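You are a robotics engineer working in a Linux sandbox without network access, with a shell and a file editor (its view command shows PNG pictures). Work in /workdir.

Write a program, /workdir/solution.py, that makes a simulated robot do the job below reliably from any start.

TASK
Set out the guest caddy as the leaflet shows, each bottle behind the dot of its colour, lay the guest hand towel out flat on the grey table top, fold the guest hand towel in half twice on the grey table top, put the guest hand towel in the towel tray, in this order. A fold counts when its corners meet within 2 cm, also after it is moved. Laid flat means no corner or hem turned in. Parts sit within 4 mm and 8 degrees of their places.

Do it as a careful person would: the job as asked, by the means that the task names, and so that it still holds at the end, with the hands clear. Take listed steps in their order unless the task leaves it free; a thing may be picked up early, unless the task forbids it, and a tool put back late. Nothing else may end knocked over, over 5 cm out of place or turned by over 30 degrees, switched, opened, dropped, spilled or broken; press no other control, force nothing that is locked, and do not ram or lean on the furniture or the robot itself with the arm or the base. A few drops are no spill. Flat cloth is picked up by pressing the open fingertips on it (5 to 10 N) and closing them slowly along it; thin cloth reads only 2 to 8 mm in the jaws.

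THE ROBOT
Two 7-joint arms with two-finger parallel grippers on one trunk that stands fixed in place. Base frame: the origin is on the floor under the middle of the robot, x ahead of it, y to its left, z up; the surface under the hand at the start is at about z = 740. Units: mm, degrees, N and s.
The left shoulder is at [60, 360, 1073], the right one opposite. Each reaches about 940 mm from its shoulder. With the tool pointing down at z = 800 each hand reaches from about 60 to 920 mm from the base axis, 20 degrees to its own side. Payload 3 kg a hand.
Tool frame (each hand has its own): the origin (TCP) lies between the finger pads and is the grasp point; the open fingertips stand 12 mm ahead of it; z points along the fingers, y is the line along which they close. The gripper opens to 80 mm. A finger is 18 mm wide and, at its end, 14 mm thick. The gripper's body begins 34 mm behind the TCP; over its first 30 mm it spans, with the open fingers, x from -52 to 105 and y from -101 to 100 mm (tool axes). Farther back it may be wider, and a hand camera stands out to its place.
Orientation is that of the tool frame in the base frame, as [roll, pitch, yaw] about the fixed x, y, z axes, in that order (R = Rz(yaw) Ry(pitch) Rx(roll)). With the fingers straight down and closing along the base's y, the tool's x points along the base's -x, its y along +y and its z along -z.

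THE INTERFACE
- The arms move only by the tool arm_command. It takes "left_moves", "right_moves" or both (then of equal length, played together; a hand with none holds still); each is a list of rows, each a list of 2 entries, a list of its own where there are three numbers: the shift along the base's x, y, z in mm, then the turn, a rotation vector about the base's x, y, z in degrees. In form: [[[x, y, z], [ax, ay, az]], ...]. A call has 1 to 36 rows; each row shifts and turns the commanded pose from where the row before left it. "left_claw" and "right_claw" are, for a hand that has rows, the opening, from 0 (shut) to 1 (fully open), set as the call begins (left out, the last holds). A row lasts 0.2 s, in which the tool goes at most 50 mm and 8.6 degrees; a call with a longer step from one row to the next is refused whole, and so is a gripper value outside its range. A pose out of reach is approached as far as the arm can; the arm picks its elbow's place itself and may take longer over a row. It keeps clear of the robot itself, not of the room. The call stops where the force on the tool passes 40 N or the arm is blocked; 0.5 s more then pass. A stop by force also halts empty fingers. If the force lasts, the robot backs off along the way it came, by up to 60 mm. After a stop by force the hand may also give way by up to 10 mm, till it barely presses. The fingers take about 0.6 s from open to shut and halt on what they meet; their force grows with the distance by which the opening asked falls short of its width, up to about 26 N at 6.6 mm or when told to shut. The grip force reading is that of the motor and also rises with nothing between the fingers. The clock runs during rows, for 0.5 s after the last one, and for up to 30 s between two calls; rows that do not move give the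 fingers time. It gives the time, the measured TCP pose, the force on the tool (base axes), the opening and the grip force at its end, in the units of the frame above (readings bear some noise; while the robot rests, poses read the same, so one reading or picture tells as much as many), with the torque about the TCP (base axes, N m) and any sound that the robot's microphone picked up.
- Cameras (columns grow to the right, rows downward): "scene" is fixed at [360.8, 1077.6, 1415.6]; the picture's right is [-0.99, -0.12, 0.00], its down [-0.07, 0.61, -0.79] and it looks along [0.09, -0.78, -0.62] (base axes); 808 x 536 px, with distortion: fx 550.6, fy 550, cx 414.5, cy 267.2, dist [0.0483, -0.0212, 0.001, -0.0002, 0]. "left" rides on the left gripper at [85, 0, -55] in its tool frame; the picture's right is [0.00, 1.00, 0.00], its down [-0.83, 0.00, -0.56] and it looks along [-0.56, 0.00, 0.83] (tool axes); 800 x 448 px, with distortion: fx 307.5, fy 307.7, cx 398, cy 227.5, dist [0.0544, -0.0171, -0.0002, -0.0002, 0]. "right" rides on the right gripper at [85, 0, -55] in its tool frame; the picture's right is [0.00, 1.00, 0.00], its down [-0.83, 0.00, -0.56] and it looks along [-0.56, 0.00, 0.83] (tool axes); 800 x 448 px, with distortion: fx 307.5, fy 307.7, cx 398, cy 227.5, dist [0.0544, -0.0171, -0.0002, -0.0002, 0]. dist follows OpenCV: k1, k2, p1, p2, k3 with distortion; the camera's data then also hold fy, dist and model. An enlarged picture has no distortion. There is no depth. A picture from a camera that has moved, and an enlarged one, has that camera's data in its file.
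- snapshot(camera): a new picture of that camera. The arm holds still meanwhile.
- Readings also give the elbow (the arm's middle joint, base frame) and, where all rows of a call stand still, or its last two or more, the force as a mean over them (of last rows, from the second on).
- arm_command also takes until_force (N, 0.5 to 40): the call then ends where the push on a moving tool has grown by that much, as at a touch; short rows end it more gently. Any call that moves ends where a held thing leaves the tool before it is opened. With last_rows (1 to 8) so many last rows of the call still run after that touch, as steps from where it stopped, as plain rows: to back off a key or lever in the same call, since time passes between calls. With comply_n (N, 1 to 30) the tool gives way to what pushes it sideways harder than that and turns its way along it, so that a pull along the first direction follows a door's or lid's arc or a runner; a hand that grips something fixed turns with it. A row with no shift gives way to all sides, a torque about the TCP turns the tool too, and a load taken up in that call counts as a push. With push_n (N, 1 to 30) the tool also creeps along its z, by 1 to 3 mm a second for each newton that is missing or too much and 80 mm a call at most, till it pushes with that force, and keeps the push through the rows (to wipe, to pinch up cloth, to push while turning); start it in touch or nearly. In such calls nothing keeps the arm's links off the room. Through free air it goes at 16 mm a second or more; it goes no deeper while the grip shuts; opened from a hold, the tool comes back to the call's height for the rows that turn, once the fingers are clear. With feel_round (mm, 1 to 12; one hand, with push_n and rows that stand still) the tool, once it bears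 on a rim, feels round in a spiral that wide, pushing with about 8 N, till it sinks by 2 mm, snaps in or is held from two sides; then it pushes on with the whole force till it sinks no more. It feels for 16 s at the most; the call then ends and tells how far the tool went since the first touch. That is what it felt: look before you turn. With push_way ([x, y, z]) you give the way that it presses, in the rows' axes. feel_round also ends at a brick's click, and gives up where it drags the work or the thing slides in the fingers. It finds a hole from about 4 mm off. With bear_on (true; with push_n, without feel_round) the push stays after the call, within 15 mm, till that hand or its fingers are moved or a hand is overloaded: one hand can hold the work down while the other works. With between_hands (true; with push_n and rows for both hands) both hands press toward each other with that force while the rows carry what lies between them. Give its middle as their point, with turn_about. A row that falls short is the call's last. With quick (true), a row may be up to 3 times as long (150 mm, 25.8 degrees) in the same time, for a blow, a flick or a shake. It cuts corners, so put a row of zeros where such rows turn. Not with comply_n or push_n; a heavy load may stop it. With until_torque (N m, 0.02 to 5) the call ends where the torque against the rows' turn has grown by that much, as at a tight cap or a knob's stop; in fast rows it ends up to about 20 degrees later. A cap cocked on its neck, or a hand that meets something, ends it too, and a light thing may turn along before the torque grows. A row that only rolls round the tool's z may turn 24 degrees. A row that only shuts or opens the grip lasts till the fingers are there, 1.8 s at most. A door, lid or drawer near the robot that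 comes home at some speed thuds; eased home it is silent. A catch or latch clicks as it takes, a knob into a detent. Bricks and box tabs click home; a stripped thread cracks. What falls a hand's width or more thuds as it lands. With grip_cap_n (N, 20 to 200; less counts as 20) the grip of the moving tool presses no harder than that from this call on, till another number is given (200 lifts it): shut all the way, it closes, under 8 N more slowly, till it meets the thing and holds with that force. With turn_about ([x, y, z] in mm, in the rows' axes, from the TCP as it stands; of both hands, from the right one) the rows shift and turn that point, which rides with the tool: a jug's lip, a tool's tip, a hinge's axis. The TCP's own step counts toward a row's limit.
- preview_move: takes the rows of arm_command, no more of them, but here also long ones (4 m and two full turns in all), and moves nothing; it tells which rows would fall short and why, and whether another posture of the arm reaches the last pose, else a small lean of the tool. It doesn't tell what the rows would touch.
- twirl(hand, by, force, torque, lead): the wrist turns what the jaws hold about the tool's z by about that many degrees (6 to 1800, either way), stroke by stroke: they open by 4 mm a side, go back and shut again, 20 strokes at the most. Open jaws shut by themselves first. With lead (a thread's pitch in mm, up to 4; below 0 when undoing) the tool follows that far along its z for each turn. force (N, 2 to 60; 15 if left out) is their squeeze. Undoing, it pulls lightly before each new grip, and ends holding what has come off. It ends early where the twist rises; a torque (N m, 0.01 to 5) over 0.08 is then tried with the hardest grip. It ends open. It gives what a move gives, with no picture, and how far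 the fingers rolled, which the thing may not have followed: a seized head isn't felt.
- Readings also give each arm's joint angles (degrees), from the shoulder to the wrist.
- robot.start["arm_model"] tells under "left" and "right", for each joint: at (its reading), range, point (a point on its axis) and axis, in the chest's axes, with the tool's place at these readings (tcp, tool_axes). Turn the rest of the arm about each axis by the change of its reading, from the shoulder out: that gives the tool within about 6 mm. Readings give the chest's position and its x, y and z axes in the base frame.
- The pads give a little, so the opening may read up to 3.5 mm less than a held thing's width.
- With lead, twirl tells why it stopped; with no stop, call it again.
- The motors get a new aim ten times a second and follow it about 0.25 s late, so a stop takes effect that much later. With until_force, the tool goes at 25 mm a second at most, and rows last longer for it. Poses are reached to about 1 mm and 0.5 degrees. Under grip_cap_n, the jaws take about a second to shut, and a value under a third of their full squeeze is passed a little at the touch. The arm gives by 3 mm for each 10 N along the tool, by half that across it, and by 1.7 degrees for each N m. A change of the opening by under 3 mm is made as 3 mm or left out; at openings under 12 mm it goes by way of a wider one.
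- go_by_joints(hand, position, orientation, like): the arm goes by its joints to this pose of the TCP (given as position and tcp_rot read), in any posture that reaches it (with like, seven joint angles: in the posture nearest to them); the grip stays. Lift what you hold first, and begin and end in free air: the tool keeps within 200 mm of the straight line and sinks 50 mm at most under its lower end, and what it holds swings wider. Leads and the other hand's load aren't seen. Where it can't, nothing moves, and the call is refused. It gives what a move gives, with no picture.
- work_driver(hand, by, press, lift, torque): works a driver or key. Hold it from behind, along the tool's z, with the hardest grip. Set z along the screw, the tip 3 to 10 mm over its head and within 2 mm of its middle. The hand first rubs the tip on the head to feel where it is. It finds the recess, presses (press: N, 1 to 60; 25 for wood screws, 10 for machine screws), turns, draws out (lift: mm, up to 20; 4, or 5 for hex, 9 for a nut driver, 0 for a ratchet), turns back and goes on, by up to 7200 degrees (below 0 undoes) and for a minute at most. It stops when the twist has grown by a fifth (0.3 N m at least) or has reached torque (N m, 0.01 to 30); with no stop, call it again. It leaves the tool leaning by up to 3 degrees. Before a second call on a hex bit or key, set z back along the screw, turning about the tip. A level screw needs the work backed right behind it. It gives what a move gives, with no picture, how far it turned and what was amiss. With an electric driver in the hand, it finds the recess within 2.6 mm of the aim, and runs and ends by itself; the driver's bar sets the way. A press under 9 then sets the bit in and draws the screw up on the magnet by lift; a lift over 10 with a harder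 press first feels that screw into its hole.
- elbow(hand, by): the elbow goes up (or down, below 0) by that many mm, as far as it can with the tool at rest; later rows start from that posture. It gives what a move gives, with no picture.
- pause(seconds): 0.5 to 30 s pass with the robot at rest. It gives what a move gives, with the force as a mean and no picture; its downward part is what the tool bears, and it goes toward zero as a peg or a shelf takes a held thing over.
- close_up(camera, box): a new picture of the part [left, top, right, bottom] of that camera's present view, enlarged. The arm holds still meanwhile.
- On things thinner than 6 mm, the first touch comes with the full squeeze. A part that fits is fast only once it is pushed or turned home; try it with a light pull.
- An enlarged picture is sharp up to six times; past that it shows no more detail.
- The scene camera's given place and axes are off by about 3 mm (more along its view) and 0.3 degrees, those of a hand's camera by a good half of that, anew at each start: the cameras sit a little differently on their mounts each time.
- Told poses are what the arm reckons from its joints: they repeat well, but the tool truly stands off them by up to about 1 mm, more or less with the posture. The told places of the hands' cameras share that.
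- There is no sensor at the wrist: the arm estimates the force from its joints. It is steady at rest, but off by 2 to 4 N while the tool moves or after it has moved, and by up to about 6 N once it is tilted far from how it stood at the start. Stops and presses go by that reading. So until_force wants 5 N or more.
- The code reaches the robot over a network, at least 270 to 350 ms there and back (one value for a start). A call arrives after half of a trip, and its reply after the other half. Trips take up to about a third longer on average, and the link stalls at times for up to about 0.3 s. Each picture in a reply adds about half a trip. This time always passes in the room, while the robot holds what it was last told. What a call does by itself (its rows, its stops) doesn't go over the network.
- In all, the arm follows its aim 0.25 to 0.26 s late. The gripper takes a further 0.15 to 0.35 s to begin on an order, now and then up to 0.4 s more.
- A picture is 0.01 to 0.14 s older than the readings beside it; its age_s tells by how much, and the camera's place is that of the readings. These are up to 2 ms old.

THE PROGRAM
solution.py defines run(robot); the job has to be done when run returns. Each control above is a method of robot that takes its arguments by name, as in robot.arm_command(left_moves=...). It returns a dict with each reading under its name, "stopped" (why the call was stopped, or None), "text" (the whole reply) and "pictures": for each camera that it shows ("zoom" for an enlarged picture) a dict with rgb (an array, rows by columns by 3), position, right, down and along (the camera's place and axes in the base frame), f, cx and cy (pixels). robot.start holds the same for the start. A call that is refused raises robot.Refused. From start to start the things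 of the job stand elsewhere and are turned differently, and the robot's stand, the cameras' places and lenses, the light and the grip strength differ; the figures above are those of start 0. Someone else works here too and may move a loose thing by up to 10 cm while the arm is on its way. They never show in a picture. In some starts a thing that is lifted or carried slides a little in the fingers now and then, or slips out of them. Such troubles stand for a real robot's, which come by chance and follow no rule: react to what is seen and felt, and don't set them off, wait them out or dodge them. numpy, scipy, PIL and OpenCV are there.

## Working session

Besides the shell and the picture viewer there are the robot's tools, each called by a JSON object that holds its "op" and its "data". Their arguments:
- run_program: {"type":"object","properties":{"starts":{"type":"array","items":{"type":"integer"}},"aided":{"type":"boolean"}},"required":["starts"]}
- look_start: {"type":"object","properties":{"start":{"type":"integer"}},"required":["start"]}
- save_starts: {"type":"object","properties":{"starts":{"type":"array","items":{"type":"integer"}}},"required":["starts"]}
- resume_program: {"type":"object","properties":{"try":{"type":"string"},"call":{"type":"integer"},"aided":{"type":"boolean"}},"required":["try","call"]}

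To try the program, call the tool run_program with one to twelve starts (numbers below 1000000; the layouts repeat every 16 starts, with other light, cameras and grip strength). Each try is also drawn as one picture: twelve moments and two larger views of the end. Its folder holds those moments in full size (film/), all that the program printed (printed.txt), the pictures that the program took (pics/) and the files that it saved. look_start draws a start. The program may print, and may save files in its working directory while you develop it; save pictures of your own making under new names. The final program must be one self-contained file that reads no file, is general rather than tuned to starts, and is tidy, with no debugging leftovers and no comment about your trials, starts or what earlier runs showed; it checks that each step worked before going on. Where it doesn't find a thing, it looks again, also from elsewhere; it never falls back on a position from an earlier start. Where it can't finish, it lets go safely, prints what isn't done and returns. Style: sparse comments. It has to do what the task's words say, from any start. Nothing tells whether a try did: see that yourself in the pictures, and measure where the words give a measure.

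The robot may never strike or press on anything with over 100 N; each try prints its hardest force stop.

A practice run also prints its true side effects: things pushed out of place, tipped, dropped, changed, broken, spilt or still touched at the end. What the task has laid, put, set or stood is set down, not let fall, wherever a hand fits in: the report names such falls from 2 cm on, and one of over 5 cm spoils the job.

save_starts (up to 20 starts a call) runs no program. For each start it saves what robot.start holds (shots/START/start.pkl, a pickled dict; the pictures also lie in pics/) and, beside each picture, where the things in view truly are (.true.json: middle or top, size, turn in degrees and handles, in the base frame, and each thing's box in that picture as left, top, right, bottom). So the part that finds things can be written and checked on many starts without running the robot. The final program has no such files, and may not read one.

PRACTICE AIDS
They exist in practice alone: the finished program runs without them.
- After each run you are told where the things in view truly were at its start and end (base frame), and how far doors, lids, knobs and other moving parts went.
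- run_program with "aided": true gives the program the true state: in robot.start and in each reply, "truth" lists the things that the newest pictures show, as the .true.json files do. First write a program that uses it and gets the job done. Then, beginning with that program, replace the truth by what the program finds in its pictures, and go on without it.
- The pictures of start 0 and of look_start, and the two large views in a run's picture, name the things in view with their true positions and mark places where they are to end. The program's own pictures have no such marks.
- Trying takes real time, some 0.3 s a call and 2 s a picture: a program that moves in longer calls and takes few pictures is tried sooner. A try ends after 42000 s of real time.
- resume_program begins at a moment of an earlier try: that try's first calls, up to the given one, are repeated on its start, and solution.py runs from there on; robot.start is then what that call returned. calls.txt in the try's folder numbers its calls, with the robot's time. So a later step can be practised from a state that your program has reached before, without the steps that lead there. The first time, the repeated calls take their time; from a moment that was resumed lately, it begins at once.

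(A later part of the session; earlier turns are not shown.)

```bash
cd /workdir; wc -l src/*.py; cat src/g_towel.py
```

```text
  305 src/a_base.py
  310 src/b_sight.py
  171 src/c_things.py
  122 src/d_bench.py
  385 src/e_caddy.py
  124 src/f_outline.py
  531 src/g_towel.py
 1948 total


# ---------------------------------------------------------------- holding cloth

# The inner finger pins the cloth so deep from its edge. The outer one, so high over the table, pushes the edge up
# against it. What ends up in the jaws falls flat again when they open.
Pinch = namedtuple("Pinch", "layers depth gap clearance from_side in_jaws")
SINGLE, DOUBLE, PACKET = Pinch(1, 34, 41, 1.0, 14, 35), Pinch(2, 46, 52, 0.3, 20, 44), Pinch(4, 56, 63, -0.5, 0, 44)
PRESSED_LAYER, ARM_GIVE = 3.6, 1.8
AHEAD = vec(1, 0)


def together(*steps):
    return {hand: [step[hand] for step in steps] for hand in steps[0]}


def raised(poses, z):
    return {hand: moved(pose, z=z) for hand, pose in poses.items()}


def tips_of(pose):
    return carry(frame_of(pose), (0, 0, FINGERTIP))


def wrist_gap(poses):
    wrists, tips = (np.subtract(*[carry(frame_of(pose), (0, 0, z)) for pose in poses.values()]) for z in (-207, 0))
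    return min(norm(wrists) - 30 * abs(tips[0]) / norm(tips), norm(tips) + 110)


def elbow_room(poses):
    """0 where two hands have room beside each other, infinite where they would meet."""
    gap = wrist_gap(poses) if len(poses) > 1 else math.inf
    return max(0, 256 - gap) if gap > 205 else math.inf


def eased(poses, line=None):
    """The same fingertips, with the hands leaning as far as their reach needs: along the line, if one is given."""
    choices = []
    for hand, pose in poses.items():
        tips, best = tips_of(pose), []
        sideways = left_of(way(pose[3]))
        for toward in (sideways, way(azimuth(hand, tips))) if line is None else (line,):
            options = [(angle, tips_at(tips[:2], tips[2], pose[3], pose[4:] + angle * toward)) for angle in range(-68, 69, 4)]
            best.append(min(((min(strain(hand, p), 100 + abs(stretch(hand, p) - 450)) + 0.35 * abs(angle), p)
                             for angle, p in options), key=cost_of))
        choices.append(best)
    options = [(sum(cost for cost, _ in choice), dict(zip(poses, (pose for _, pose in choice))))
               for choice in itertools.product(*choices)]
    return min(options, key=lambda option: option[0] + min(elbow_room(option[1]), 200))[1]


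def cost_of(option):
    return option[0]


def deeper(pinch, misses):
    more = 4 * min(misses, 2)
    return pinch._replace(depth=pinch.depth + more, gap=pinch.gap + more, in_jaws=pinch.in_jaws + 0.7 * more)


def facing(corners):
    """For each hand, the way along the hem toward the other."""
    return {hand: unit(corners[OTHER[hand]] - corners[hand]) for hand in corners}


def across(corners, toward):
    normal = left_of(facing(corners)["left"])
    return normal * np.sign(normal @ toward)


def midway(corners):
    return np.mean(list(corners.values()), 0)


def on_hem(hand, spot, along, inward, z, pitch=0.0, roll=0.0):
    """Fingers astride a line along the hem, with the camera outward."""
    return tips_at(spot, z, easy_yaw(hand, spot, heading(along)), pitch * along + roll * inward)


def slope_of(pinch):
    return (PRESSED_LAYER * pinch.layers - pinch.clearance) / (pinch.gap + 14)


def pinching(hand, corner, along, inward, pinch, pitch):
    spot = corner + pinch.from_side * along + (pinch.depth - pinch.gap / 2) * inward
    z = TABLE + 0.3 + PRESSED_LAYER * pinch.layers - slope_of(pinch) * pinch.gap / 2 + 0.157 * abs(pitch)
    return on_hem(hand, spot, along, inward, z, pitch, math.degrees(slope_of(pinch)))


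def inward_of(pose):
    closing = left_of(way(pose[3]))
    return closing * np.sign(closing @ pose[4:])


def respaced(corners, span):
    """Corners so far apart; of two that lie one behind the other, the far one stays."""
    along, excess = facing(corners), norm(np.subtract(*corners.values())) - span
    return {hand: corner + along[hand] * excess * (1 + along[hand][0]) / 2 for hand, corner in corners.items()}


def abreast(hands, half, middle, z, onward=AHEAD):
    """Poses that hold a hem so high, square to the way onward."""
    return eased({hand: tips_at(middle + half * SIDE[hand] * left_of(onward), TABLE + z, heading(onward) - 90 * SIDE[hand])
                  for hand in hands})


def swing(start, goal):
    """Steps from one hold to another in which the hands turn round their middle, and rise early."""
    ends = [{hand: tips_of(pose) for hand, pose in poses.items()} for poses in (start, goal)]
    steps = []
    for share in (0.25, 0.5, 0.75):
        step, middle = {}, np.average([midway(end) for end in ends], 0, (1 - share, share))
        for hand in start:
            first, last = (end[hand][:2] - midway(end)[:2] for end in ends)
            angle = heading(last) + (1 - share) * wrap(heading(first) - heading(last))
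            xy = middle[:2] + np.interp(share, (0, 1), (norm(first), norm(last))) * way(angle)
            z = np.interp(math.sqrt(share), (0, 1), [end[hand][2] for end in ends])
            step[hand] = tips_at(xy, z, np.interp(share, (0, 1), (start[hand][3], goal[hand][3])))
        steps.append(eased(step))
    return steps + [goal]


def trailing(hands, half, origin, onward, length):
    """Steps from where the towel hangs free to where its held hem lies at the origin, and the rest onward from it."""
    path = [(length + 44, length + 14)] * 5 + [(length + 4, length - 16), (0.815 * length, 0.85 * length),
                                                (0.45 * length, 0.44 * length), (60, 48), (SINGLE.in_jaws, 10)]
    return [abreast(hands, half, origin + far * onward, z, onward) for far, z in path]


def level_quad(near, depth):
    return near + np.array([(depth, -0.5), (depth, 0.5), (0, 0.5), (0, -0.5)]) * (1, WIDTH)


# ---------------------------------------------------------------- the towel

Stroke = namedtuple("Stroke", "cost starts targets pitches picks drops")
SHAPES = ((LENGTH, WIDTH, 16), (207, WIDTH, 24), (207, 153, 24))
# In the second fold the upper layer takes the shorter way round, so the first one sets it aside by half the gain.
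SET_ASIDE = 10.0


class Towel:
    def __init__(self, bench):
        self.bench, self.arms, self.eyes = bench, bench.arms, bench.eyes
        self.where = bench.caddy[:2, 3] + (-70, 380)
        self.near = self.far = self.sideways = None
        self.misses = self.slides = 0
        self.hint = [], 0
        self.wipe, self.set_aside, self.from_corner = 1, SET_ASIDE, 50

    # ---- seeing

    def look(self, layers=1):
        """The whole outline, from above."""
        best = None
        for distance, shift in ((540, 0), (540, 0), (620, 0), (620, 250), (620, -250)):
            view = self.bench.look_at(self.where + (0, shift), distance - 50 * layers)
            self.bench.spot_tray([view])
            outline = Outline(view, layers)
            if outline.area:
                best, self.where = outline, outline.middle
                if outline.seen.mean() > (0.995 if distance < 600 else 0.9):
                    break
        if best is None:
            raise GiveUp("the towel isn't found")
        return best

    def sight(self, corners, outward, layers, within):
        """Each hand's camera finds its corner anew; None if one doesn't."""
        along, found = facing(corners), {}
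        for hand, corner in corners.items():
            outline = Outline(self.eyes.look(hand), layers)
            found[hand] = outline.square_corner(corner, heading(outward - along[hand]), within)
        return None if any(corner is None for corner in found.values()) else found

    # ---- planning

    def stroke(self, starts, targets, pinch, blocks):
        """The best lean of each hand along the hem for taking these corners to those."""
        onward, rated = unit(midway(targets) - midway(starts)), {}
        for hand in HANDS:
            along, ahead, rated[hand] = facing(starts)[hand], facing(targets)[hand], []
            for pitch in range(-30, 31, 6):
                poses = [pinching(hand, starts[hand], along, across(starts, onward), pinch, pitch),
                         on_hem(hand, targets[hand] + pinch.from_side * ahead - pinch.in_jaws * onward, ahead, onward,
                                TABLE + 6 + 12 * pinch.layers, pitch)]
                cost = sum(strain(hand, pose) for pose in poses) + 0.3 * abs(pitch) + 0.4 * max(0, 24 * along[0] - pitch) * (along[0] > 0.7)
                if cost < math.inf:
                    rated[hand].append((cost + sum(crowding(moved(pose, z=2), pinch.gap, blocks) for pose in poses), pitch, *poses))
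        options = [Stroke(math.inf, starts, targets, None, None, None)]
        for pair in itertools.product(*rated.values()):
            costs, pitches, picks, drops = (dict(zip(HANDS, values)) for values in zip(*pair))
            options.append(Stroke(sum(costs.values()) + elbow_room(picks), starts, targets, pitches, picks, drops))
        return min(options, key=cost_of)

    def first_strokes(self, quad, far, blocks):
        targets = {hand: far + (0, WIDTH / 2 * SIDE[hand]) for hand in HANDS}
        return [self.stroke({"left": quad[2], "right": quad[3]}, targets, SINGLE, blocks)]

    def second_strokes(self, quad, sideways, blocks):
        order = (0, 1) if sideways > 0 else (1, 0)
        return sorted((self.stroke(*({far: quad[a], OTHER[far]: quad[3 - a]} for a in order), DOUBLE, blocks)
                       for far in HANDS), key=cost_of)

    def choose_site(self):
        """Where the near hem is to lie when the towel is spread, where the far one when it is folded,
        and toward which side the second fold goes."""
        blocks, edge, rated = self.bench.blocks(), self.bench.edge, []
        area = lattice((0, LENGTH), (-WIDTH / 2, WIDTH / 2), step=12)
        area = area[np.abs((area - (LENGTH / 2, 0)) / (LENGTH, WIDTH)).max(1) > 0.49]
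        for near in lattice((edge + 12, edge + 132), self.bench.caddy[1, 3] + (270, 550), step=8):
            clear = min(block.beside(area + near).min() for block in blocks)
            folded = min(norm(near + (9, 135 * SIDE[hand]) - SHOULDER[hand][:2]) for hand in HANDS)
            far = max(norm(near + (LENGTH, 135 * SIDE[hand]) - SHOULDER[hand][:2]) for hand in HANDS)
            rated.append((max(0, 40 - clear) ** 2 / 12 + max(0, edge + 34 - near[0]) ** 2 / 8
                          + max(0, 325 - folded) ** 2 / 25 + max(0, far - 790) ** 2 / 400, near))
        for _, self.near in sorted(rated, key=cost_of)[:40]:
            if self.first_strokes(level_quad(self.near, LENGTH), self.near + (280, 0), blocks)[0].cost < math.inf:
                break
        rated = []
        for shift, sideways in itertools.product(lattice((200, 320), (-40, 40), step=40), (1, -1)):
            far = self.near + shift
            first = self.first_strokes(level_quad(self.near, LENGTH), far, blocks)[0]
            second = self.second_strokes(level_quad(far - (207, 0), 207), sideways, blocks)[0]
            rated.append((first.cost + second.cost + 0.3 * abs(shift[1]) + 0.03 * abs(far[0] - 600) - 4 * sideways, far, sideways))
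        _, self.far, self.sideways = min(rated, key=cost_of)

    def grips(self, hand, corner, sense, pinch, blocks):
        """(cost, pose) for the ways to pinch the hem that leaves a corner anticlockwise (1) or clockwise (-1)."""
        along = way(heading(corner.inward) - sense * corner.angle / 2)
        at = corner.at + along * np.clip(pinch.depth / math.tan(math.radians(min(corner.angle, 90))), 0, 16)
        found = []
        for pitch in range(-36, 37, 6):
            pose = pinching(hand, at, along, sense * left_of(along), pinch, pitch)
            cost = strain(hand, pose) + 0.3 * abs(pitch) if tips_of(pose)[0] > self.bench.edge + 8 else math.inf
            if cost < math.inf and (crowded := crowding(moved(pose, z=2), pinch.gap, blocks)) < 15:
                found.append((cost + crowded, pose))
        return found

    def hem_grips(self, first, second, pinch):
        """Poses of both hands for pinching the ends of a hem, the best first, then some with more room between them."""
        blocks, found = self.bench.blocks(), []
        for hand in HANDS:
            turning = abs(wrap(heading((first.at - second.at) * SIDE[hand]) - 90))
            pairs = itertools.product(self.grips(hand, first, 1, pinch, blocks), self.grips(OTHER[hand], second, -1, pinch, blocks))
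            options = [(a + b + elbow_room({hand: p, OTHER[hand]: q}) + turning / 4, {hand: p, OTHER[hand]: q})
                       for (a, p), (b, q) in pairs if turning < 135]
            while options:
                found.append(min(options, key=cost_of))
                options = [option for option in options if wrist_gap(option[1]) > wrist_gap(found[-1][1]) + 35]
        return [poses for cost, poses in sorted(found, key=cost_of)[:5] if cost < 170]

    def plain_grip(self, outline, wanted):
        """A pose for pinching a pleat out of the cloth, well inside the outline and near the wanted spot."""
        blocks, rated = self.bench.blocks(), []
        spots = lattice(*zip(outline.points.min(0), outline.points.max(0)), step=15)
        spots = sorted(spots, key=lambda spot: norm(spot - wanted) - 4 * min(outline.inside(spot), 40))
        tray = Block(self.bench.tray[:3, 3], TABLE + 35, (131, 96), heading(self.bench.tray[:, 0]))
        for rank, spot in enumerate(spots[:60]):
            in_tray = tray.beside(spot) < -40
            for hand, yaw in itertools.product(HANDS, (0, 45, 90, 135)):
                pose = tips_at(spot, TABLE + 6 + 32 * in_tray, easy_yaw(hand, spot, yaw, 180))
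                pose = eased({hand: pose}, way(yaw))[hand]
                cost = strain(hand, pose) + 0.3 * norm(pose[4:]) + rank if spot[0] > self.bench.edge + 45 else math.inf
                if cost < math.inf:
                    rated.append((cost + crowding(pose, 60, blocks), {hand: pose}))
            if rated and min(rated, key=cost_of)[0] < rank + 15:
                break
        return next((poses for cost, poses in sorted(rated, key=cost_of)[:6] if cost < math.inf and self.hover(poses)), None)

    # ---- handling

    def hover(self, poses, *later):
        """Brings the hands over these poses, if they can go on from there through the later ones."""
        for aside in (set(HANDS) - set(poses), HANDS):
            for hand in aside:
                self.bench.park(hand)
            paths = self.arms.routes(eased(raised(poses, 95)), self.bench.headroom())
            if self.arms.can_follow({hand: paths[hand] + [step[hand] for step in (poses, *later)] for hand in poses}):
                return self.arms.follow(paths, gap=80)
        return False

    def pinch(self, poses, pinch):
        arms, near = self.arms, raised(poses, 3 + 2.4 * pinch.layers)
        arms.follow(together(eased(raised(poses, 65)), *[raised(poses, 42)] * 3), gap=pinch.gap)
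        arms.follow(together(near), 8, until_force=9)
        if all(arms.pose(hand)[2] < near[hand][2] + 8 for hand in poses):
            arms.follow(together(*[raised(poses, -ARM_GIVE)] * 2), 0.8 + 0.4 * pinch.layers, grip_cap_n=20)
            self.squeeze({hand: inward_of(pose) for hand, pose in poses.items()}, pinch)
        self.misses = 0 if self.holds(poses) else self.misses + 1
        return not self.misses or self.release(poses, pinch.gap)

    def squeeze(self, inward, pinch):
        """Closes by steps, while the hands follow so that the inner fingers stay where they are."""
        gaps = (pinch.gap, 0.72 * pinch.gap, 0.46 * pinch.gap, 0)
        for wide, narrow, sink in zip(gaps, gaps[1:], (slope_of(pinch), slope_of(pinch) / 2, 0)):
            shift = (wide - max(narrow, 3 * pinch.layers)) / 4
            self.arms.command({hand: [[(shift * vec(way, -sink)).tolist(), [0, 0, 0]]] * 2 + [STILL]
                               for hand, way in inward.items()}, narrow)
        self.arms.command({hand: [[[0, 0, 5], [0, 0, 0]]] + [STILL] * 2 for hand in inward}, 0)

    def pleat(self, poses):
        """Feels down onto the cloth and pinches it."""
        self.arms.hold(poses, gap=60)
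        self.arms.follow({hand: [np.append(pose[:2], [TABLE + 8, *pose[3:]])] for hand, pose in poses.items()}, 5, until_force=6)
        self.arms.hold(poses, 4, push_n=7)
        self.arms.hold(poses, 6, gap=0, push_n=7, grip_cap_n=20)
        return self.holds(poses) or self.release(poses)

    def holds(self, hands):
        return all(1.2 < self.arms.gap(hand) < 27 for hand in hands)

    def held(self, hands):
        return {hand: self.arms.pose(hand) for hand in hands}

    def carry(self, *steps, step=25):
        paths = together(*steps)
        self.arms.follow(paths, step)
        return not self.arms.now["stopped"] and self.arms.lag(paths) < 25 and self.holds(paths)

    def release(self, hands, gap=50, wipe=(0, 0, 0)):
        self.arms.hold(hands, 3, gap=max(gap, *(self.arms.gap(hand) + 8 for hand in hands)))
        poses = {hand: moved(pose, wipe[:2], wipe[2]) for hand, pose in self.held(hands).items()}
        self.arms.follow(together(poses, raised(poses, 25), eased(raised(poses, 100))), 20)
        return False

    def diagonal(self, hand):
        onward = unit(vec(LENGTH, 200))
        return trailing([hand], 0, self.near + (15, -100), onward, 440)

    def put_down(self):
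        """After a slip, whatever is still held is trailed down toward the robot."""
        hands = [hand for hand in HANDS if self.holds([hand])]
        if hands and self.arms.pose(hands[0])[2] > TABLE + 70:
            hand = hands[0]
            self.bench.park(OTHER[hand])
            self.carry(*[step for step in self.diagonal(hand)[4:] if step[hand][2] < self.arms.pose(hand)[2] + 30])
        self.where = self.near + (180, 0)
        return self.release(hands[:1] or HANDS)

    def draw_taut(self, half):
        """Parts the hands till the hem between them pulls; gives half their distance."""
        self.arms.follow(together(abreast(HANDS, 190, self.near + (150, 0), 280)), 2, until_force=6)
        return max(half, np.subtract(*[tips_of(self.arms.pose(hand)) for hand in HANDS])[1] / 2 - 2)

    def ways_down(self, half):
        """A long hem is laid along one side of the site."""
        if half > 155:
            for side in (1, -1) if self.near[1] > -60 else (-1, 1):
                yield trailing(HANDS, half - 4, self.near + (LENGTH / 2, side * WIDTH / 2), vec(0, -side), WIDTH)
        yield trailing(HANDS, min(half, 150), self.near, AHEAD, LENGTH)

    def lay(self, poses):
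        """Lifts the pinched towel till it hangs, and trails it down onto the site."""
        lifted = eased(raised(poses, 50))
        half = np.clip(norm(np.subtract(*map(tips_of, poses.values()))) / 2 - 8, 110, 122)
        if not self.carry(lifted, *swing(lifted, abreast(HANDS, half, self.near + (150, 0), 280)), step=35):
            return self.put_down()
        for steps in self.ways_down(self.draw_taut(half)):
            up = swing(self.held(HANDS), steps[0])
            if self.arms.can_follow(together(*up, *steps[5:])):
                break
        if not (self.carry(*up, step=35) and self.carry(*steps[1:])):
            return self.put_down()
        self.hint = [tips_of(pose)[:2] for pose in steps[-1].values()], 2
        self.where = self.near + (LENGTH / 2, 0)
        return self.release(HANDS)

    def shake_out(self, outline):
        """Lets the towel hang from one pleat, and trails it down."""
        poses = self.plain_grip(outline, outline.points[np.argmax(outline.points @ (1, self.sideways))])
        if not poses:
            raise GiveUp("the towel is out of reach")
        if self.pleat(poses):
            (hand, pose), = self.held(poses).items()
            lifted, steps = eased({hand: moved(pose, z=250)}), self.diagonal(hand)
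            if not (self.carry(lifted, *swing(lifted, steps[0]), step=35) and self.carry(*steps[1:])):
                return self.put_down()
            self.where = self.near + (180, 0)
            self.release(poses)

    def drag(self, outline, spot, shift):
        """Draws the cloth near the spot over the table."""
        poses = self.plain_grip(outline, spot)
        if poses and self.pleat(poses):
            lifted = raised(self.held(poses), 12)
            self.carry(lifted, eased({hand: moved(pose, shift) for hand, pose in lifted.items()}), step=15)
            self.release(poses, 70)
        return poses is not None

    def draw_in(self, outline, first, second):
        """Draws a hem that can't be pinched to where both hands have room at it."""
        blocks, ends, shifts = self.bench.blocks(), np.array([first.at, second.at]), lattice((-160, 160), (-160, 160), step=20)
        places, body = ends + shifts[:, None], outline.points[::10] + shifts[:, None] / 2
        room, clear = (np.min([block.beside(points) for block in blocks], (0, 2)) for points in (places, body))
        outside = places - places.clip((max(self.bench.edge + 50, 385), -270), (700, 270))
        shift = shifts[np.argmin(norm(shifts, axis=1) + 3 * norm(outside, axis=2).sum(1)
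                                 + 4 * (70 - room).clip(0) + 4 * (10 - clear).clip(0))]
        self.hint = ends + shift, -2.5
        spot = ends.mean(0) + 65 * left_of(unit(second.at - first.at))
        return norm(shift) > 0 and self.drag(outline, spot, shift + 30 * unit(shift))

    def spread(self, outline):
        """One round toward a flat towel: it is laid by the likeliest hem."""
        (spots, weight), self.hint = self.hint, ([], 0)

        def doubt(hem):
            return hem[0] + weight * all(any(norm(end.at - spot) < 60 for spot in spots) for end in hem[1:])

        pinch, hems = deeper(SINGLE, self.misses), sorted(outline.hems(), key=doubt)[:8]
        if any(outline.is_rectangle(*shape) or outline.is_rectangle(*shape[1::-1], shape[2]) for shape in SHAPES[1:]):
            hems = []
        for hem in hems:
            if doubt(hem) > doubt(hems[0]) + (0.7 if outline.area < 0.55 else 2.5) and self.slides < 2:
                self.slides += 1
                if self.draw_in(outline, *hems[0][1:]):
                    return
            for poses in self.hem_grips(*hem[1:], pinch):
                if self.misses < 4 and self.hover(poses):
                    self.slides, self.hint = 0, ([end.at for end in hem[1:]], -1 * (self.misses < 2))
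                    return self.pinch(poses, pinch) and self.lay(poses)
        self.misses = self.slides = 0
        self.shake_out(outline)

    def take_hem(self, stroke, pinch):
        """Looks at two corners again from above them, and pinches them; gives the distance between them."""
        inward = across(stroke.starts, midway(stroke.targets) - midway(stroke.starts))
        corners = self.sight(stroke.starts, -inward, pinch.layers, 30)
        if not corners:
            return None
        poses = {hand: pinching(hand, corners[hand], facing(corners)[hand], inward, pinch, stroke.pitches[hand]) for hand in HANDS}
        if not self.pinch(poses, pinch):
            return None
        if min(map(self.arms.gap, HANDS)) < 2.4 * pinch.layers:
            self.misses += 1
            return self.release(HANDS, pinch.gap)
        return norm(np.subtract(*corners.values()))

    def fold(self, strokes, pinch, length, aim):
        """Carries a hem over onto the opposite one, to end off its outermost corners by the aim; in the first fold the
        whole towel is drawn along to the far end of the site. Gives how far apart the corners end, None if nothing changed."""
        pinch = deeper(pinch, self.misses)
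        stroke = next((s for s in strokes if s.cost < math.inf and self.hover(s.picks, s.drops)), None)
        span = stroke and self.take_hem(stroke, pinch)
        if not span:
            return None
        targets = stroke.targets
        onward = across(targets, midway(targets) - midway(stroke.starts))
        flap, low = length / 2 - pinch.in_jaws, TABLE + 6 + 12 * pinch.layers

        def over(back, z):
            corners, along = respaced(targets, span - 2), facing(targets)
            poses = {hand: on_hem(hand, corners[hand] + aim + pinch.from_side * along[hand] - back * onward, along[hand],
                                  onward, z, stroke.pitches[hand]) for hand in HANDS}
            return eased(poses, onward) if z > low + 30 else poses

        def arc(along, up):
            return over(length / 2 - along * flap, low + up * flap)

        peel = [{hand: moved(pose, 15 * onward, 40) for hand, pose in self.held(HANDS).items()}]
        peel += [over(306, TABLE + 195), over(246, TABLE + 234)] if pinch.layers == 1 else [arc(-0.55, 0.65)]
        for steps, within in ((peel + [arc(-0.05, 0.92)], 70), (None, 25)):
            if not self.carry(*(steps or (arc(0.4, 0.8), arc(0.64, 0.5), arc(0.82, 0.25)))):
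                return self.put_down() or math.inf
            targets = self.sight(targets, onward, pinch.layers, within) or targets
            onward = across(targets, onward)
        if not self.carry(arc(0.95, 0.06), arc(1, 0), arc(1, 0), step=15):
            return self.put_down() or math.inf
        self.release(HANDS, pinch.gap + 6, self.wipe * vec((pinch.gap / 2 + pinch.in_jaws) * onward, -2))
        self.where = midway(targets) - length / 4 * onward
        return self.scatter(targets, onward, stroke.pitches, 2 * pinch.layers)

    def gauge(self, hand, target, normals, layers):
        """Along the two normals: how far the top layer's corner, and how far the outermost, lie beyond the target."""
        view = self.eyes.look(hand)
        top = top_corner(view, target, normals, layers)
        outer = Outline(view, layers).square_corner(target, heading(normals.sum(0)), 50)
        return None if top is None or outer is None else (normals @ (top - target), normals @ (outer - target))

    def scatter(self, targets, onward, pitches, layers):
        """How far apart the corners lie that a fold has brought together."""
        along = facing(targets)
        hands, worst = [hand for hand in HANDS if along[hand][0] < 0.7], 0.0
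        for hand in set(HANDS) - set(hands):
            self.bench.park(hand)
        self.arms.follow(together(eased({hand: on_hem(hand, targets[hand] + 22 * along[hand] + 55 * onward, along[hand], onward,
                                                      TABLE + 135, pitches[hand]) for hand in hands})), gap=80)
        for hand in hands:
            seen = self.gauge(hand, targets[hand], np.array([onward, -along[hand]]), layers)
            if seen is None:
                return math.inf
            lowest = (-self.set_aside * (layers > 2), -1)
            worst = max(worst, norm(np.ptp([*seen, lowest], axis=0)))
        return worst

    def first_fold(self, quad):
        return self.fold(self.first_strokes(quad, self.far, self.bench.blocks()), SINGLE, LENGTH, vec(0, self.set_aside * self.sideways))

    def second_fold(self, quad):
        aim = vec(0, -self.set_aside * self.sideways)
        return self.fold(self.second_strokes(quad, self.sideways, self.bench.blocks()), DOUBLE, WIDTH, aim)

    def ways_to_stow(self, quad, middle, axis, floor):
        """(cost, pinch, steps): the short hems are pinched beside the corners, lifted till the packet hangs, and trailed down."""
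        along, length, blocks = unit(quad[1] - quad[0]), SHAPES[2][0], self.bench.blocks()
        inward, hanging, end = left_of(along), length - PACKET.in_jaws, length / 2 - PACKET.in_jaws
        aside = self.sideways * (norm(quad[1] - quad[0]) / 2 - self.from_corner)
        spot = quad[:2].mean(0) + aside * along
        for hand, sense, onward in itertools.product(HANDS, (1, -1), (axis, -axis)):
            picks = [pinching(hand, spot, sense * along, inward, PACKET, pitch) for pitch in range(-18, 19, 6)]
            cost, pick = min(((strain(hand, pose) + abs(pose[4:] @ along) + crowding(moved(pose, z=3), PACKET.gap, blocks), pose)
                              for pose in picks), key=cost_of)
            yaw = easy_yaw(hand, middle, pick[3] + heading(onward) - heading(-inward))
            steps = [eased({hand: moved(pick, (back * hanging + 25) * inward, up * hanging + 35)})
                     for back, up in ((0.03, 0), (0.2, 0.5), (0.4, 1.2))]
            steps += [eased({hand: tips_at(middle + aside * left_of(onward) + (end - back * hanging) * onward,
                                           floor + 28 + up * hanging, yaw)}, onward)
                      for back, up in ((1.05, 1.25), (1.03, 0.88), (0.82, 0.65), (0.42, 0.3), (0.18, 0.08), (0, 0))]
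            cost += sum(strain(hand, step[hand]) + 0.2 * norm(step[hand][4:]) for step in steps[3:]) / 3 + 0.05 * abs(yaw - pick[3])
            yield cost + norm(steps[-1][hand][4:]), {hand: pick}, steps

    def stow(self, quad, middle, axis, floor):
        ways = sorted(self.ways_to_stow(quad, middle, axis, floor), key=cost_of)
        poses, steps = next((way[1:] for way in ways if way[0] < math.inf and self.hover(way[1], *way[2])), (None, None))
        if not poses or not self.pinch(poses, PACKET):
            return None
        if not (self.carry(*steps[:4]) and self.arms.hold(poses, 3) and self.carry(*steps[4:])):
            return self.put_down()
        self.release(poses, 66)
        self.where = middle
        return True
```

```bash
cd /workdir; cat dev/w0.py dev/w4.py dev/mk.sh dev/lt.sh; cat dev/fake.py dev/faketowel.py
```

```text
import random
rnd=random.SystemRandom()
def tw():
    t=SPY.truth.get('guest hand towel'); return np.array(t['own_corners'],float) if t else np.zeros((4,3))
def twlog(tag):
    t=SPY.truth.get('guest hand towel')
    log(SPY.n,SPY.t,tag,*((np.int32(t['own_corners']).tolist(),t['lies_open'],t['top_z']) if t else ()))
def jaw(A,h): return [np.int32(carry(np.linalg.inv(A.frame(h)),x).round()).tolist() for x in tw() if norm(x-A.frame(h)[:3,3])<55 and x[2]>765]
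def who(c,C):
    d=norm(C[:,:2]-c.at,axis=1); return int(d.argmin()) if d.min()<14 else '-'
def heights(A,h,inw):
    F=A.frame(h); g=A.gap(h); t=carry(F,[(0,g/2+3,12),(0,-g/2-3,12)]); t=t[np.argsort(-t[:,:2]@inw)]; return (t[:,2]-740).round(1).tolist()
def I(x): return np.int32(np.round(x)).tolist()
NOTE={}
def trace_towel():
    trace(Towel,'choose_site',lambda s:f'{s.near} {s.far} {s.sideways} edge {s.bench.edge:.0f}')
    trace(Towel,'pinch',lambda s,p,g:f'L{g.layers} d{g.depth} c{g.clearance} gap{[NOTE.pop("gap"+h,None) for h in p]} {[NOTE.pop(h,None) for h in p]} pitch{[I(p[h][4:]@way(p[h][3])) for h in p]} at{[I(p[h][:2]) for h in p]}',False)
    trace(Towel,'pleat',lambda s,p:f'{[s.arms.gap(h) for h in p]} {[I(s.arms.pose(h)) for h in p]}',False)
    for n in ('put_down','drag','shake_out','fold'): trace(Towel,n,args=False)
    trace(Towel,'draw_taut')
    fq=Towel.squeeze
    def squeeze(s,inward,pinch):
        for h in inward: NOTE[h]=heights(s.arms,h,inward[h]),I(s.arms.now[h+'_contact_force'][2])
        fq(s,inward,pinch)
        for h in inward: NOTE['gap'+h]=s.arms.gap(h)
    Towel.squeeze=squeeze
    f=Towel.sight
    def sight(s,c,o,l,w):
        r=f(s,c,o,l,w); C=tw()
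        if w==25 or not r: log(SPY.n,' sight',w,r and [I(r[h]-c[h]) for h in r],'jaw',[jaw(s.arms,h) for h in HANDS],[s.arms.gap(h) for h in HANDS])
        return r
    Towel.sight=sight
    g=Towel.spread
    def spread(s,o):
        log('   hems',' '.join(f'{who(a,tw())}{who(b,tw())}:{d:.1f}' for d,a,b in o.hems()[:4])); return g(s,o)
    Towel.spread=spread
    fg=Towel.gauge
    def gauge(s,hand,target,normals,layers):
        r=fg(s,hand,target,normals,layers); C=tw(); C=C[norm(C[:,:2]-target,axis=1)<70]; C=C[np.argsort(C[:,2])]
        log(SPY.n,' gauge',hand[0],layers,r and (I(r[0]),I(r[1])),'truth low..top',[I(normals@(c[:2]-target))+[int(c[2]-740)] for c in C]); return r
    Towel.gauge=gauge
def sides(o):
    q=o.quad(); return q is not None and I(norm(q-np.roll(q,1,0),axis=1))
def loose(b):
    b.rest=[Block(t['centre'],t['foot_top_z'][1],vec(t['size'][:2])/2,t['yaw']) for n,t in SPY.truth.items() if n in NAMES.values() and 'brush' not in n or n=='toothbrush rest']
def flat(T,rounds=6):
    for k in range(rounds+1):
        o=T.look(); twlog(f'look a{o.area:.2f} {sides(o)}')
        if o.is_rectangle(*SHAPES[0]): return o
        if k<rounds: T.spread(o)
def spreadof(C): return I(max(norm(a-b) for a in C for b in C))
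def trayerr(b):
    t=SPY.truth.get('towel tray')
    return t and b.tray is not None and (I(b.tray[:2,3]-t['centre'][:2]),I(wrap(heading(b.tray[:,0])-t['yaw']-90,0,180)))
def rel(C,o,order):
    q=o.quad(); C=C[order]
    if q is None: return None
    i=norm(q-C[:,:2].mean(0),axis=1).argmin(); a,b=sorted((q[i]-q[i-1],q[i]-q[(i+1)%4]),key=norm)[::-1]
    return [I([(c-C[0])[:2]@unit(a),(c-C[0])[:2]@unit(b),c[2]-740]) for c in C],spreadof(C[:,:2])
def packet(o): return o.quad() is not None and (o.is_rectangle(207,153,40) or o.is_rectangle(153,207,40))
def hemfirst(T,o):
    q=o.quad(); i=norm(q-tw()[:,:2].mean(0),axis=1).argmin()
    if norm(q[i]-q[i-1])<norm(q[i]-q[(i+1)%4]): T.sideways=1; return np.roll(q,1-i,0)
    T.sideways=-1; return np.roll(q,-i,0)
@guarded
def run(robot):
    global SINGLE,DOUBLE,PACKET
    trace_towel()
    b=Bench(robot); b.get_bearings(); loose(b); T=Towel(b); T.choose_site(); A=b.arms
    o=flat(T,4)
    if not o: return
    T.set_aside=rnd.choice([12,16]); T.wipe=rnd.choice([0,1]); log('aside',T.set_aside,'wipe',T.wipe)
    for k in range(3):
        r=T.first_fold(o.quad())
        if r is not None: break
        o=T.look(1)
        if not o.is_rectangle(*SHAPES[0]): return twlog('lost')
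    o=T.look(2); C=tw(); C=C[np.argsort(C[:,1])]; e=lambda P:I(np.subtract(*P[np.argsort(-P[:,2])])); log(SPY.t,'ERR1',r and round(min(r,999)),e(C[2:]),e(C[:2]),sides(o),T.sideways)
    if not o.is_rectangle(*SHAPES[1]): return twlog('lost')
    T.wipe=rnd.choice([0,1]); d=rnd.choice([40,48]); DOUBLE=DOUBLE._replace(depth=d,gap=d+6,in_jaws=DOUBLE.in_jaws+.7*(d-46)-8); log('wipe',T.wipe)
    for k in range(3):
        r=T.second_fold(o.quad())
        if r is not None: break
        o=T.look(2)
        if not o.is_rectangle(207,297,35): return twlog('lost')
    o=T.look(4); order=np.argsort(tw()[:,2]); log(SPY.t,'ERR2',r and round(min(r,999)),rel(tw(),o,order),sides(o),trayerr(b))
    home=o.middle
    for n in range(6):
        if not packet(o): return twlog('lost')
        T.from_corner=rnd.choice([30,50,72]); d=rnd.choice([54,64]); PACKET=PACKET._replace(depth=d,gap=d+7,in_jaws=44+.7*(d-56))
        tray=n==5 or n==2 and rnd.random()<.5; q=hemfirst(T,o); F=b.tray
        middle,axis,floor=(F[:2,3],F[:2,0],746) if tray else (home,vec(1,0),740)
        r=T.stow(q,middle,axis,floor); o=T.look(4)
        q=o.quad(); yaw=q is not None and I(wrap(heading(q[0]-q[3]+q[1]-q[2])-heading(axis),0,90))
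        log(SPY.n,SPY.t,'TRIAL',T.from_corner,d,'tray'*tray,r,rel(tw(),o,order),'mid',I([(o.middle-middle)@axis,(o.middle-middle)@left_of(axis)]),yaw,sides(o))
        if tray:
            c=tw()[:,:2].mean(0); yaw=heading(middle-c); pose=min((looking(vec(c,760),230,easy_yaw('left',c,yaw+k),35) for k in(0,-45,45,180)),key=lambda p:strain('left',p)); A.travel('left',pose,900); T.eyes.look('left'); return
#!/bin/bash
cd /workdir; fs=""; for f in "$@"; do fs="$fs dev/$f.py"; done; cat src/*.py dev/dbg.py dev/c3.py $fs > solution.py; python -m py_compile solution.py && wc -l solution.py
#!/bin/bash
# lt.sh RUN STARTS... : condensed towel logs
r=$1; shift
for s in "$@"; do echo "== $s"; sed 's/\.0\b//g; s/  */ /g; s/, /,/g; s/; the commanded.*//; s/-> None//; s/Pinch(layers=1,//; s/\],\[/|/g; s/\[\[/[/g; s/\]\]/]/g; s/stopped in row//; s/out of reach,approached as far as the arm can//' runs/${r}_start$s/log.txt | grep -v "${X:-^zzz}" | cut -c1-${W:-170}; done
# kinematic stand-in: catches Python errors and shows the plans
import sys,copy; sys.path.insert(0,'/workdir/dev')
from data import *
for f in sorted(glob.glob('/workdir/src/*.py')): exec(compile(open(f).read(),f,'exec'))
np.set_printoptions(suppress=True,precision=0,linewidth=200)
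from layouts import things
NAMES={'green bottle':'guest shampoo bottle','yellow bottle':'guest conditioner bottle','pink bottle':'guest lotion bottle','beaker':'guest beaker','toothbrush':'guest toothbrush','soap dish':'guest soap dish','soap':'guest soap'}
def truthframe(t):
    if 'brush' in t['name'] and t['tilt']>45:
        e=vec(way(t['yaw']-90),0); return rigid(lying(t['yaw']-90),vec(t['centre'][:2],757)-84*e)
    return upright(t['centre'],t['foot_top_z'][0],t['yaw']+90)
class Fake:
    class Refused(Exception): pass
    def __init__(s,n):
        s.start=shot(n)[0]; s.now={k:v for k,v in s.start.items() if k!='pictures'}; s.T={}; s.t=0; s.F={}; s.held={}
        for k in range(n%16,48,16): s.T.update(things(k))
    def frame(s,h): return rigid(Rotation.from_euler('xyz',s.now[h+'_tcp_rot'],degrees=True).as_matrix(),s.now[h+'_position'])
    def arm_command(s,**k):
        s.now=dict(s.now,stopped=None)
        for h in HANDS:
            if h+'_moves' not in k: continue
            F=s.frame(h); assert 0<len(k[h+'_moves'])<=36; s.t+=1+.2*len(k[h+'_moves'])
            if h+'_claw' in k:
                assert 0<=k[h+'_claw']<=1; s.now[h+'_finger_gap']=80*k[h+'_claw']; s.held.pop(h,None)
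                if k[h+'_claw']==0:
                    s.now[h+'_finger_gap']=4
                    for p in s.parts:
                        if p.name in s.F and p.block(s.F[p.name]).distance(F[None,:3,3])<22 and p is s.cur: s.held[h]=p,np.linalg.inv(F)@s.F[p.name]; s.now[h+'_finger_gap']=p.width
            for d,r in k[h+'_moves']:
                assert norm(d)<=50 and norm(r)<=8.6,(d,r); F=rigid(turn(*r)@F[:3,:3],F[:3,3]+d)
            s.now[h+'_position']=F[:3,3].tolist(); s.now[h+'_tcp_rot']=Rotation.from_matrix(F[:3,:3]).as_euler('xyz',degrees=True).tolist()
            if h in s.held:
                G=F@s.held[h][1]; G[2,3]=max(G[2,3],745.7 if G[2,2]<.7 else 740); s.F[s.held[h][0].name]=G
        return s.now
    def go_by_joints(s,**k): return s.now
    def preview_move(s,**k): return {'text':'every row is in reach'}
    def snapshot(s,camera):
        p=dict(s.start['pictures'][camera]); F0=rigid(Rotation.from_euler('xyz',s.start[camera+'_tcp_rot'],degrees=True).as_matrix(),s.start[camera+'_position']); M=s.frame(camera)@np.linalg.inv(F0)
        p['position']=carry(M,p['position'])
        for a in('right','down','along'): p[a]=M[:3,:3]@p[a]
        return {'pictures':{camera:p}}
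if __name__=='__main__':
  _fit,_search=fit,search
  for n in map(int,sys.argv[1:]):
    fit,search=_fit,_search
    R=Fake(n); b=Bench(R); R.parts=b.parts; T=R.T; R.F={p.name:truthframe(T[NAMES[p.name]]) for p in b.parts if NAMES[p.name] in T}
    for h in 'right','left': b.spot_cloth(b.eyes.first[h]); cl=b.cloth if h=='right' else np.vstack([cl,b.cloth])
    b.cloth=cl; b.spot_cloth=lambda v:0
    def fit(shape,F,views,fr,about=None):
        for p in b.parts:
            if p.shape is shape: return R.F[p.name],.8
        return F,.8
    def search(shape,views,spots,z,rots,fr,least=0,tries=0):
        if shape is CADDY: return [(.8,1,upright(T['guest caddy']['centre']))]
        if shape is LEAFLET: t=T.get('caddy leaflet'); return [(.8,1,upright(vec(t['centre'][:2])-96.5*way(t['yaw']+90),740,t['yaw']+90))] if t else []
        if shape is TABLE_EDGE: return [(.8,1,upright((T['grey table top']['top'][0]-350,0)))]
        if shape is TRAY: t=T['towel tray']; return [(.8,1,upright(t['centre'],740,t['yaw']+90))]
        return [(.8,1,R.F[p.name]) for p in b.parts if p.shape is shape and p.name in R.F]
    Shape.matches=lambda *a:1
    c=Caddy(b); f=c.plan; [setattr(p,'seat',vec(36.5,y,8)) for p,y in zip(b.parts,(98,54,10))]
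    def plan(p):
        R.cur=p; t0=time.time(); pl,d=f(p)
        if not pl or pl.cost>55 or not d or pl.hand=='left': print('  ',p.name,d,pl and (round(pl.cost),pl.hand,pl.pick,pl.place),round(time.time()-t0))
        return pl,d
    import time; c.plan=plan; print(n); print('  =>',c.set_out(b.get_bearings()),round(R.t))
# smoke test of a towel experiment: python dev/faketowel.py exp.py layouts...
exec(open('/workdir/dev/sites.py').read())
exp=sys.argv[1]
for f in('dbg.py','c3.py'): exec(open('/workdir/dev/'+f).read())
def log(*a):
    if a[0]=='CRASH' or a[0]=='BAD' or VERB: print(*a)
VERB='-v' in sys.argv
for e in exp.split(','): exec(compile(open('/workdir/dev/'+e).read(),e,'exec'))
_Bench=Bench; _follow=Arms.follow
def follow(s,paths,*a,**k):
    for h,ps in paths.items():
        ps=[s.pose(h)]+list(ps)
        for a0,b0 in zip(ps,ps[1:]):
            bad=[p for p in np.linspace(a0,b0,5)[1:] if strain(h,p)==math.inf or crowding(p,50,B.blocks())==math.inf and p[2]>775]
            if bad: log('BAD',[f.name for f in traceback.extract_stack()[-6:-1] if f.name!='g'][-3:],h,bad[0],round(stretch(h,bad[0])),round(bad[0][3]-azimuth(h,bad[0])+45*SIDE[h])); break
    return _follow(s,paths,*a,**k)
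import traceback; Arms.follow=follow
def after(name,fn,before=False):
    f=getattr(Towel,name)
    def g(s,*a,**k):
        if before: fn(s,*a)
        r=f(s,*a,**k)
        if not before: fn(s,*a)
        return r
    setattr(Towel,name,g)
def setp(p): R.poly=np.array(p,float)
after('lay',lambda s,*a:setp(level_quad(s.near,411)))
def pulled(s,st,p,*a):
    if p.layers==1: setp(level_quad(s.far-(207,0),207))
after('take_hem',pulled)
def half(s,st,p,*a):
    if p.layers==2: d=s.sideways; q=level_quad(s.far-(207,0),207); q[q[:,1]*d<s.far[1]*d,1]=s.far[1]; setp(q)
after('fold',half)
def snapshot(s,camera,f=Fake.snapshot):
    r=f(s,camera); p=r['pictures'][camera]; v=View(p); im=np.full((448,800,3),150,np.uint8)
    pts=np.vstack([np.linspace(a,b,30) for a,b in zip(s.poly,np.roll(s.poly,-1,0))]); cv2.fillPoly(im,[np.int32(v.pixels(at_height(pts,746)).clip(-3000,3000))],(125,90,150))
    p['rgb']=np.uint8(im*B.eyes.tint[camera]); c=at_height(np.resize(s.poly,(4,2)),743).tolist()
    SPY.truth['guest hand towel']=dict(own_corners=c,lies_open=1,top_z=750); return r
Fake.snapshot=snapshot
for n in [int(a) for a in sys.argv[2:] if a.isdigit()]:
    Bench=_Bench; R,B=bench(n); R.parts=[]; t=R.T['guest hand towel']; C=np.array(t['own_corners'],float)[:,:2]; a=heading(C[3]-t['centre'][:2]); R.poly=C[3]+np.array([(0,0),(-165,150),(-285,20),(-270,-30),(-190,-50),(-218,-120),(-150,-125),(-60,-50)])@turn(z=a)[:2,:2].T
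    def Bench(robot): B.arms.robot=robot; B.get_bearings=lambda:None; return B
    print('layout',n); run(R); print('  t',round(R.t))
```

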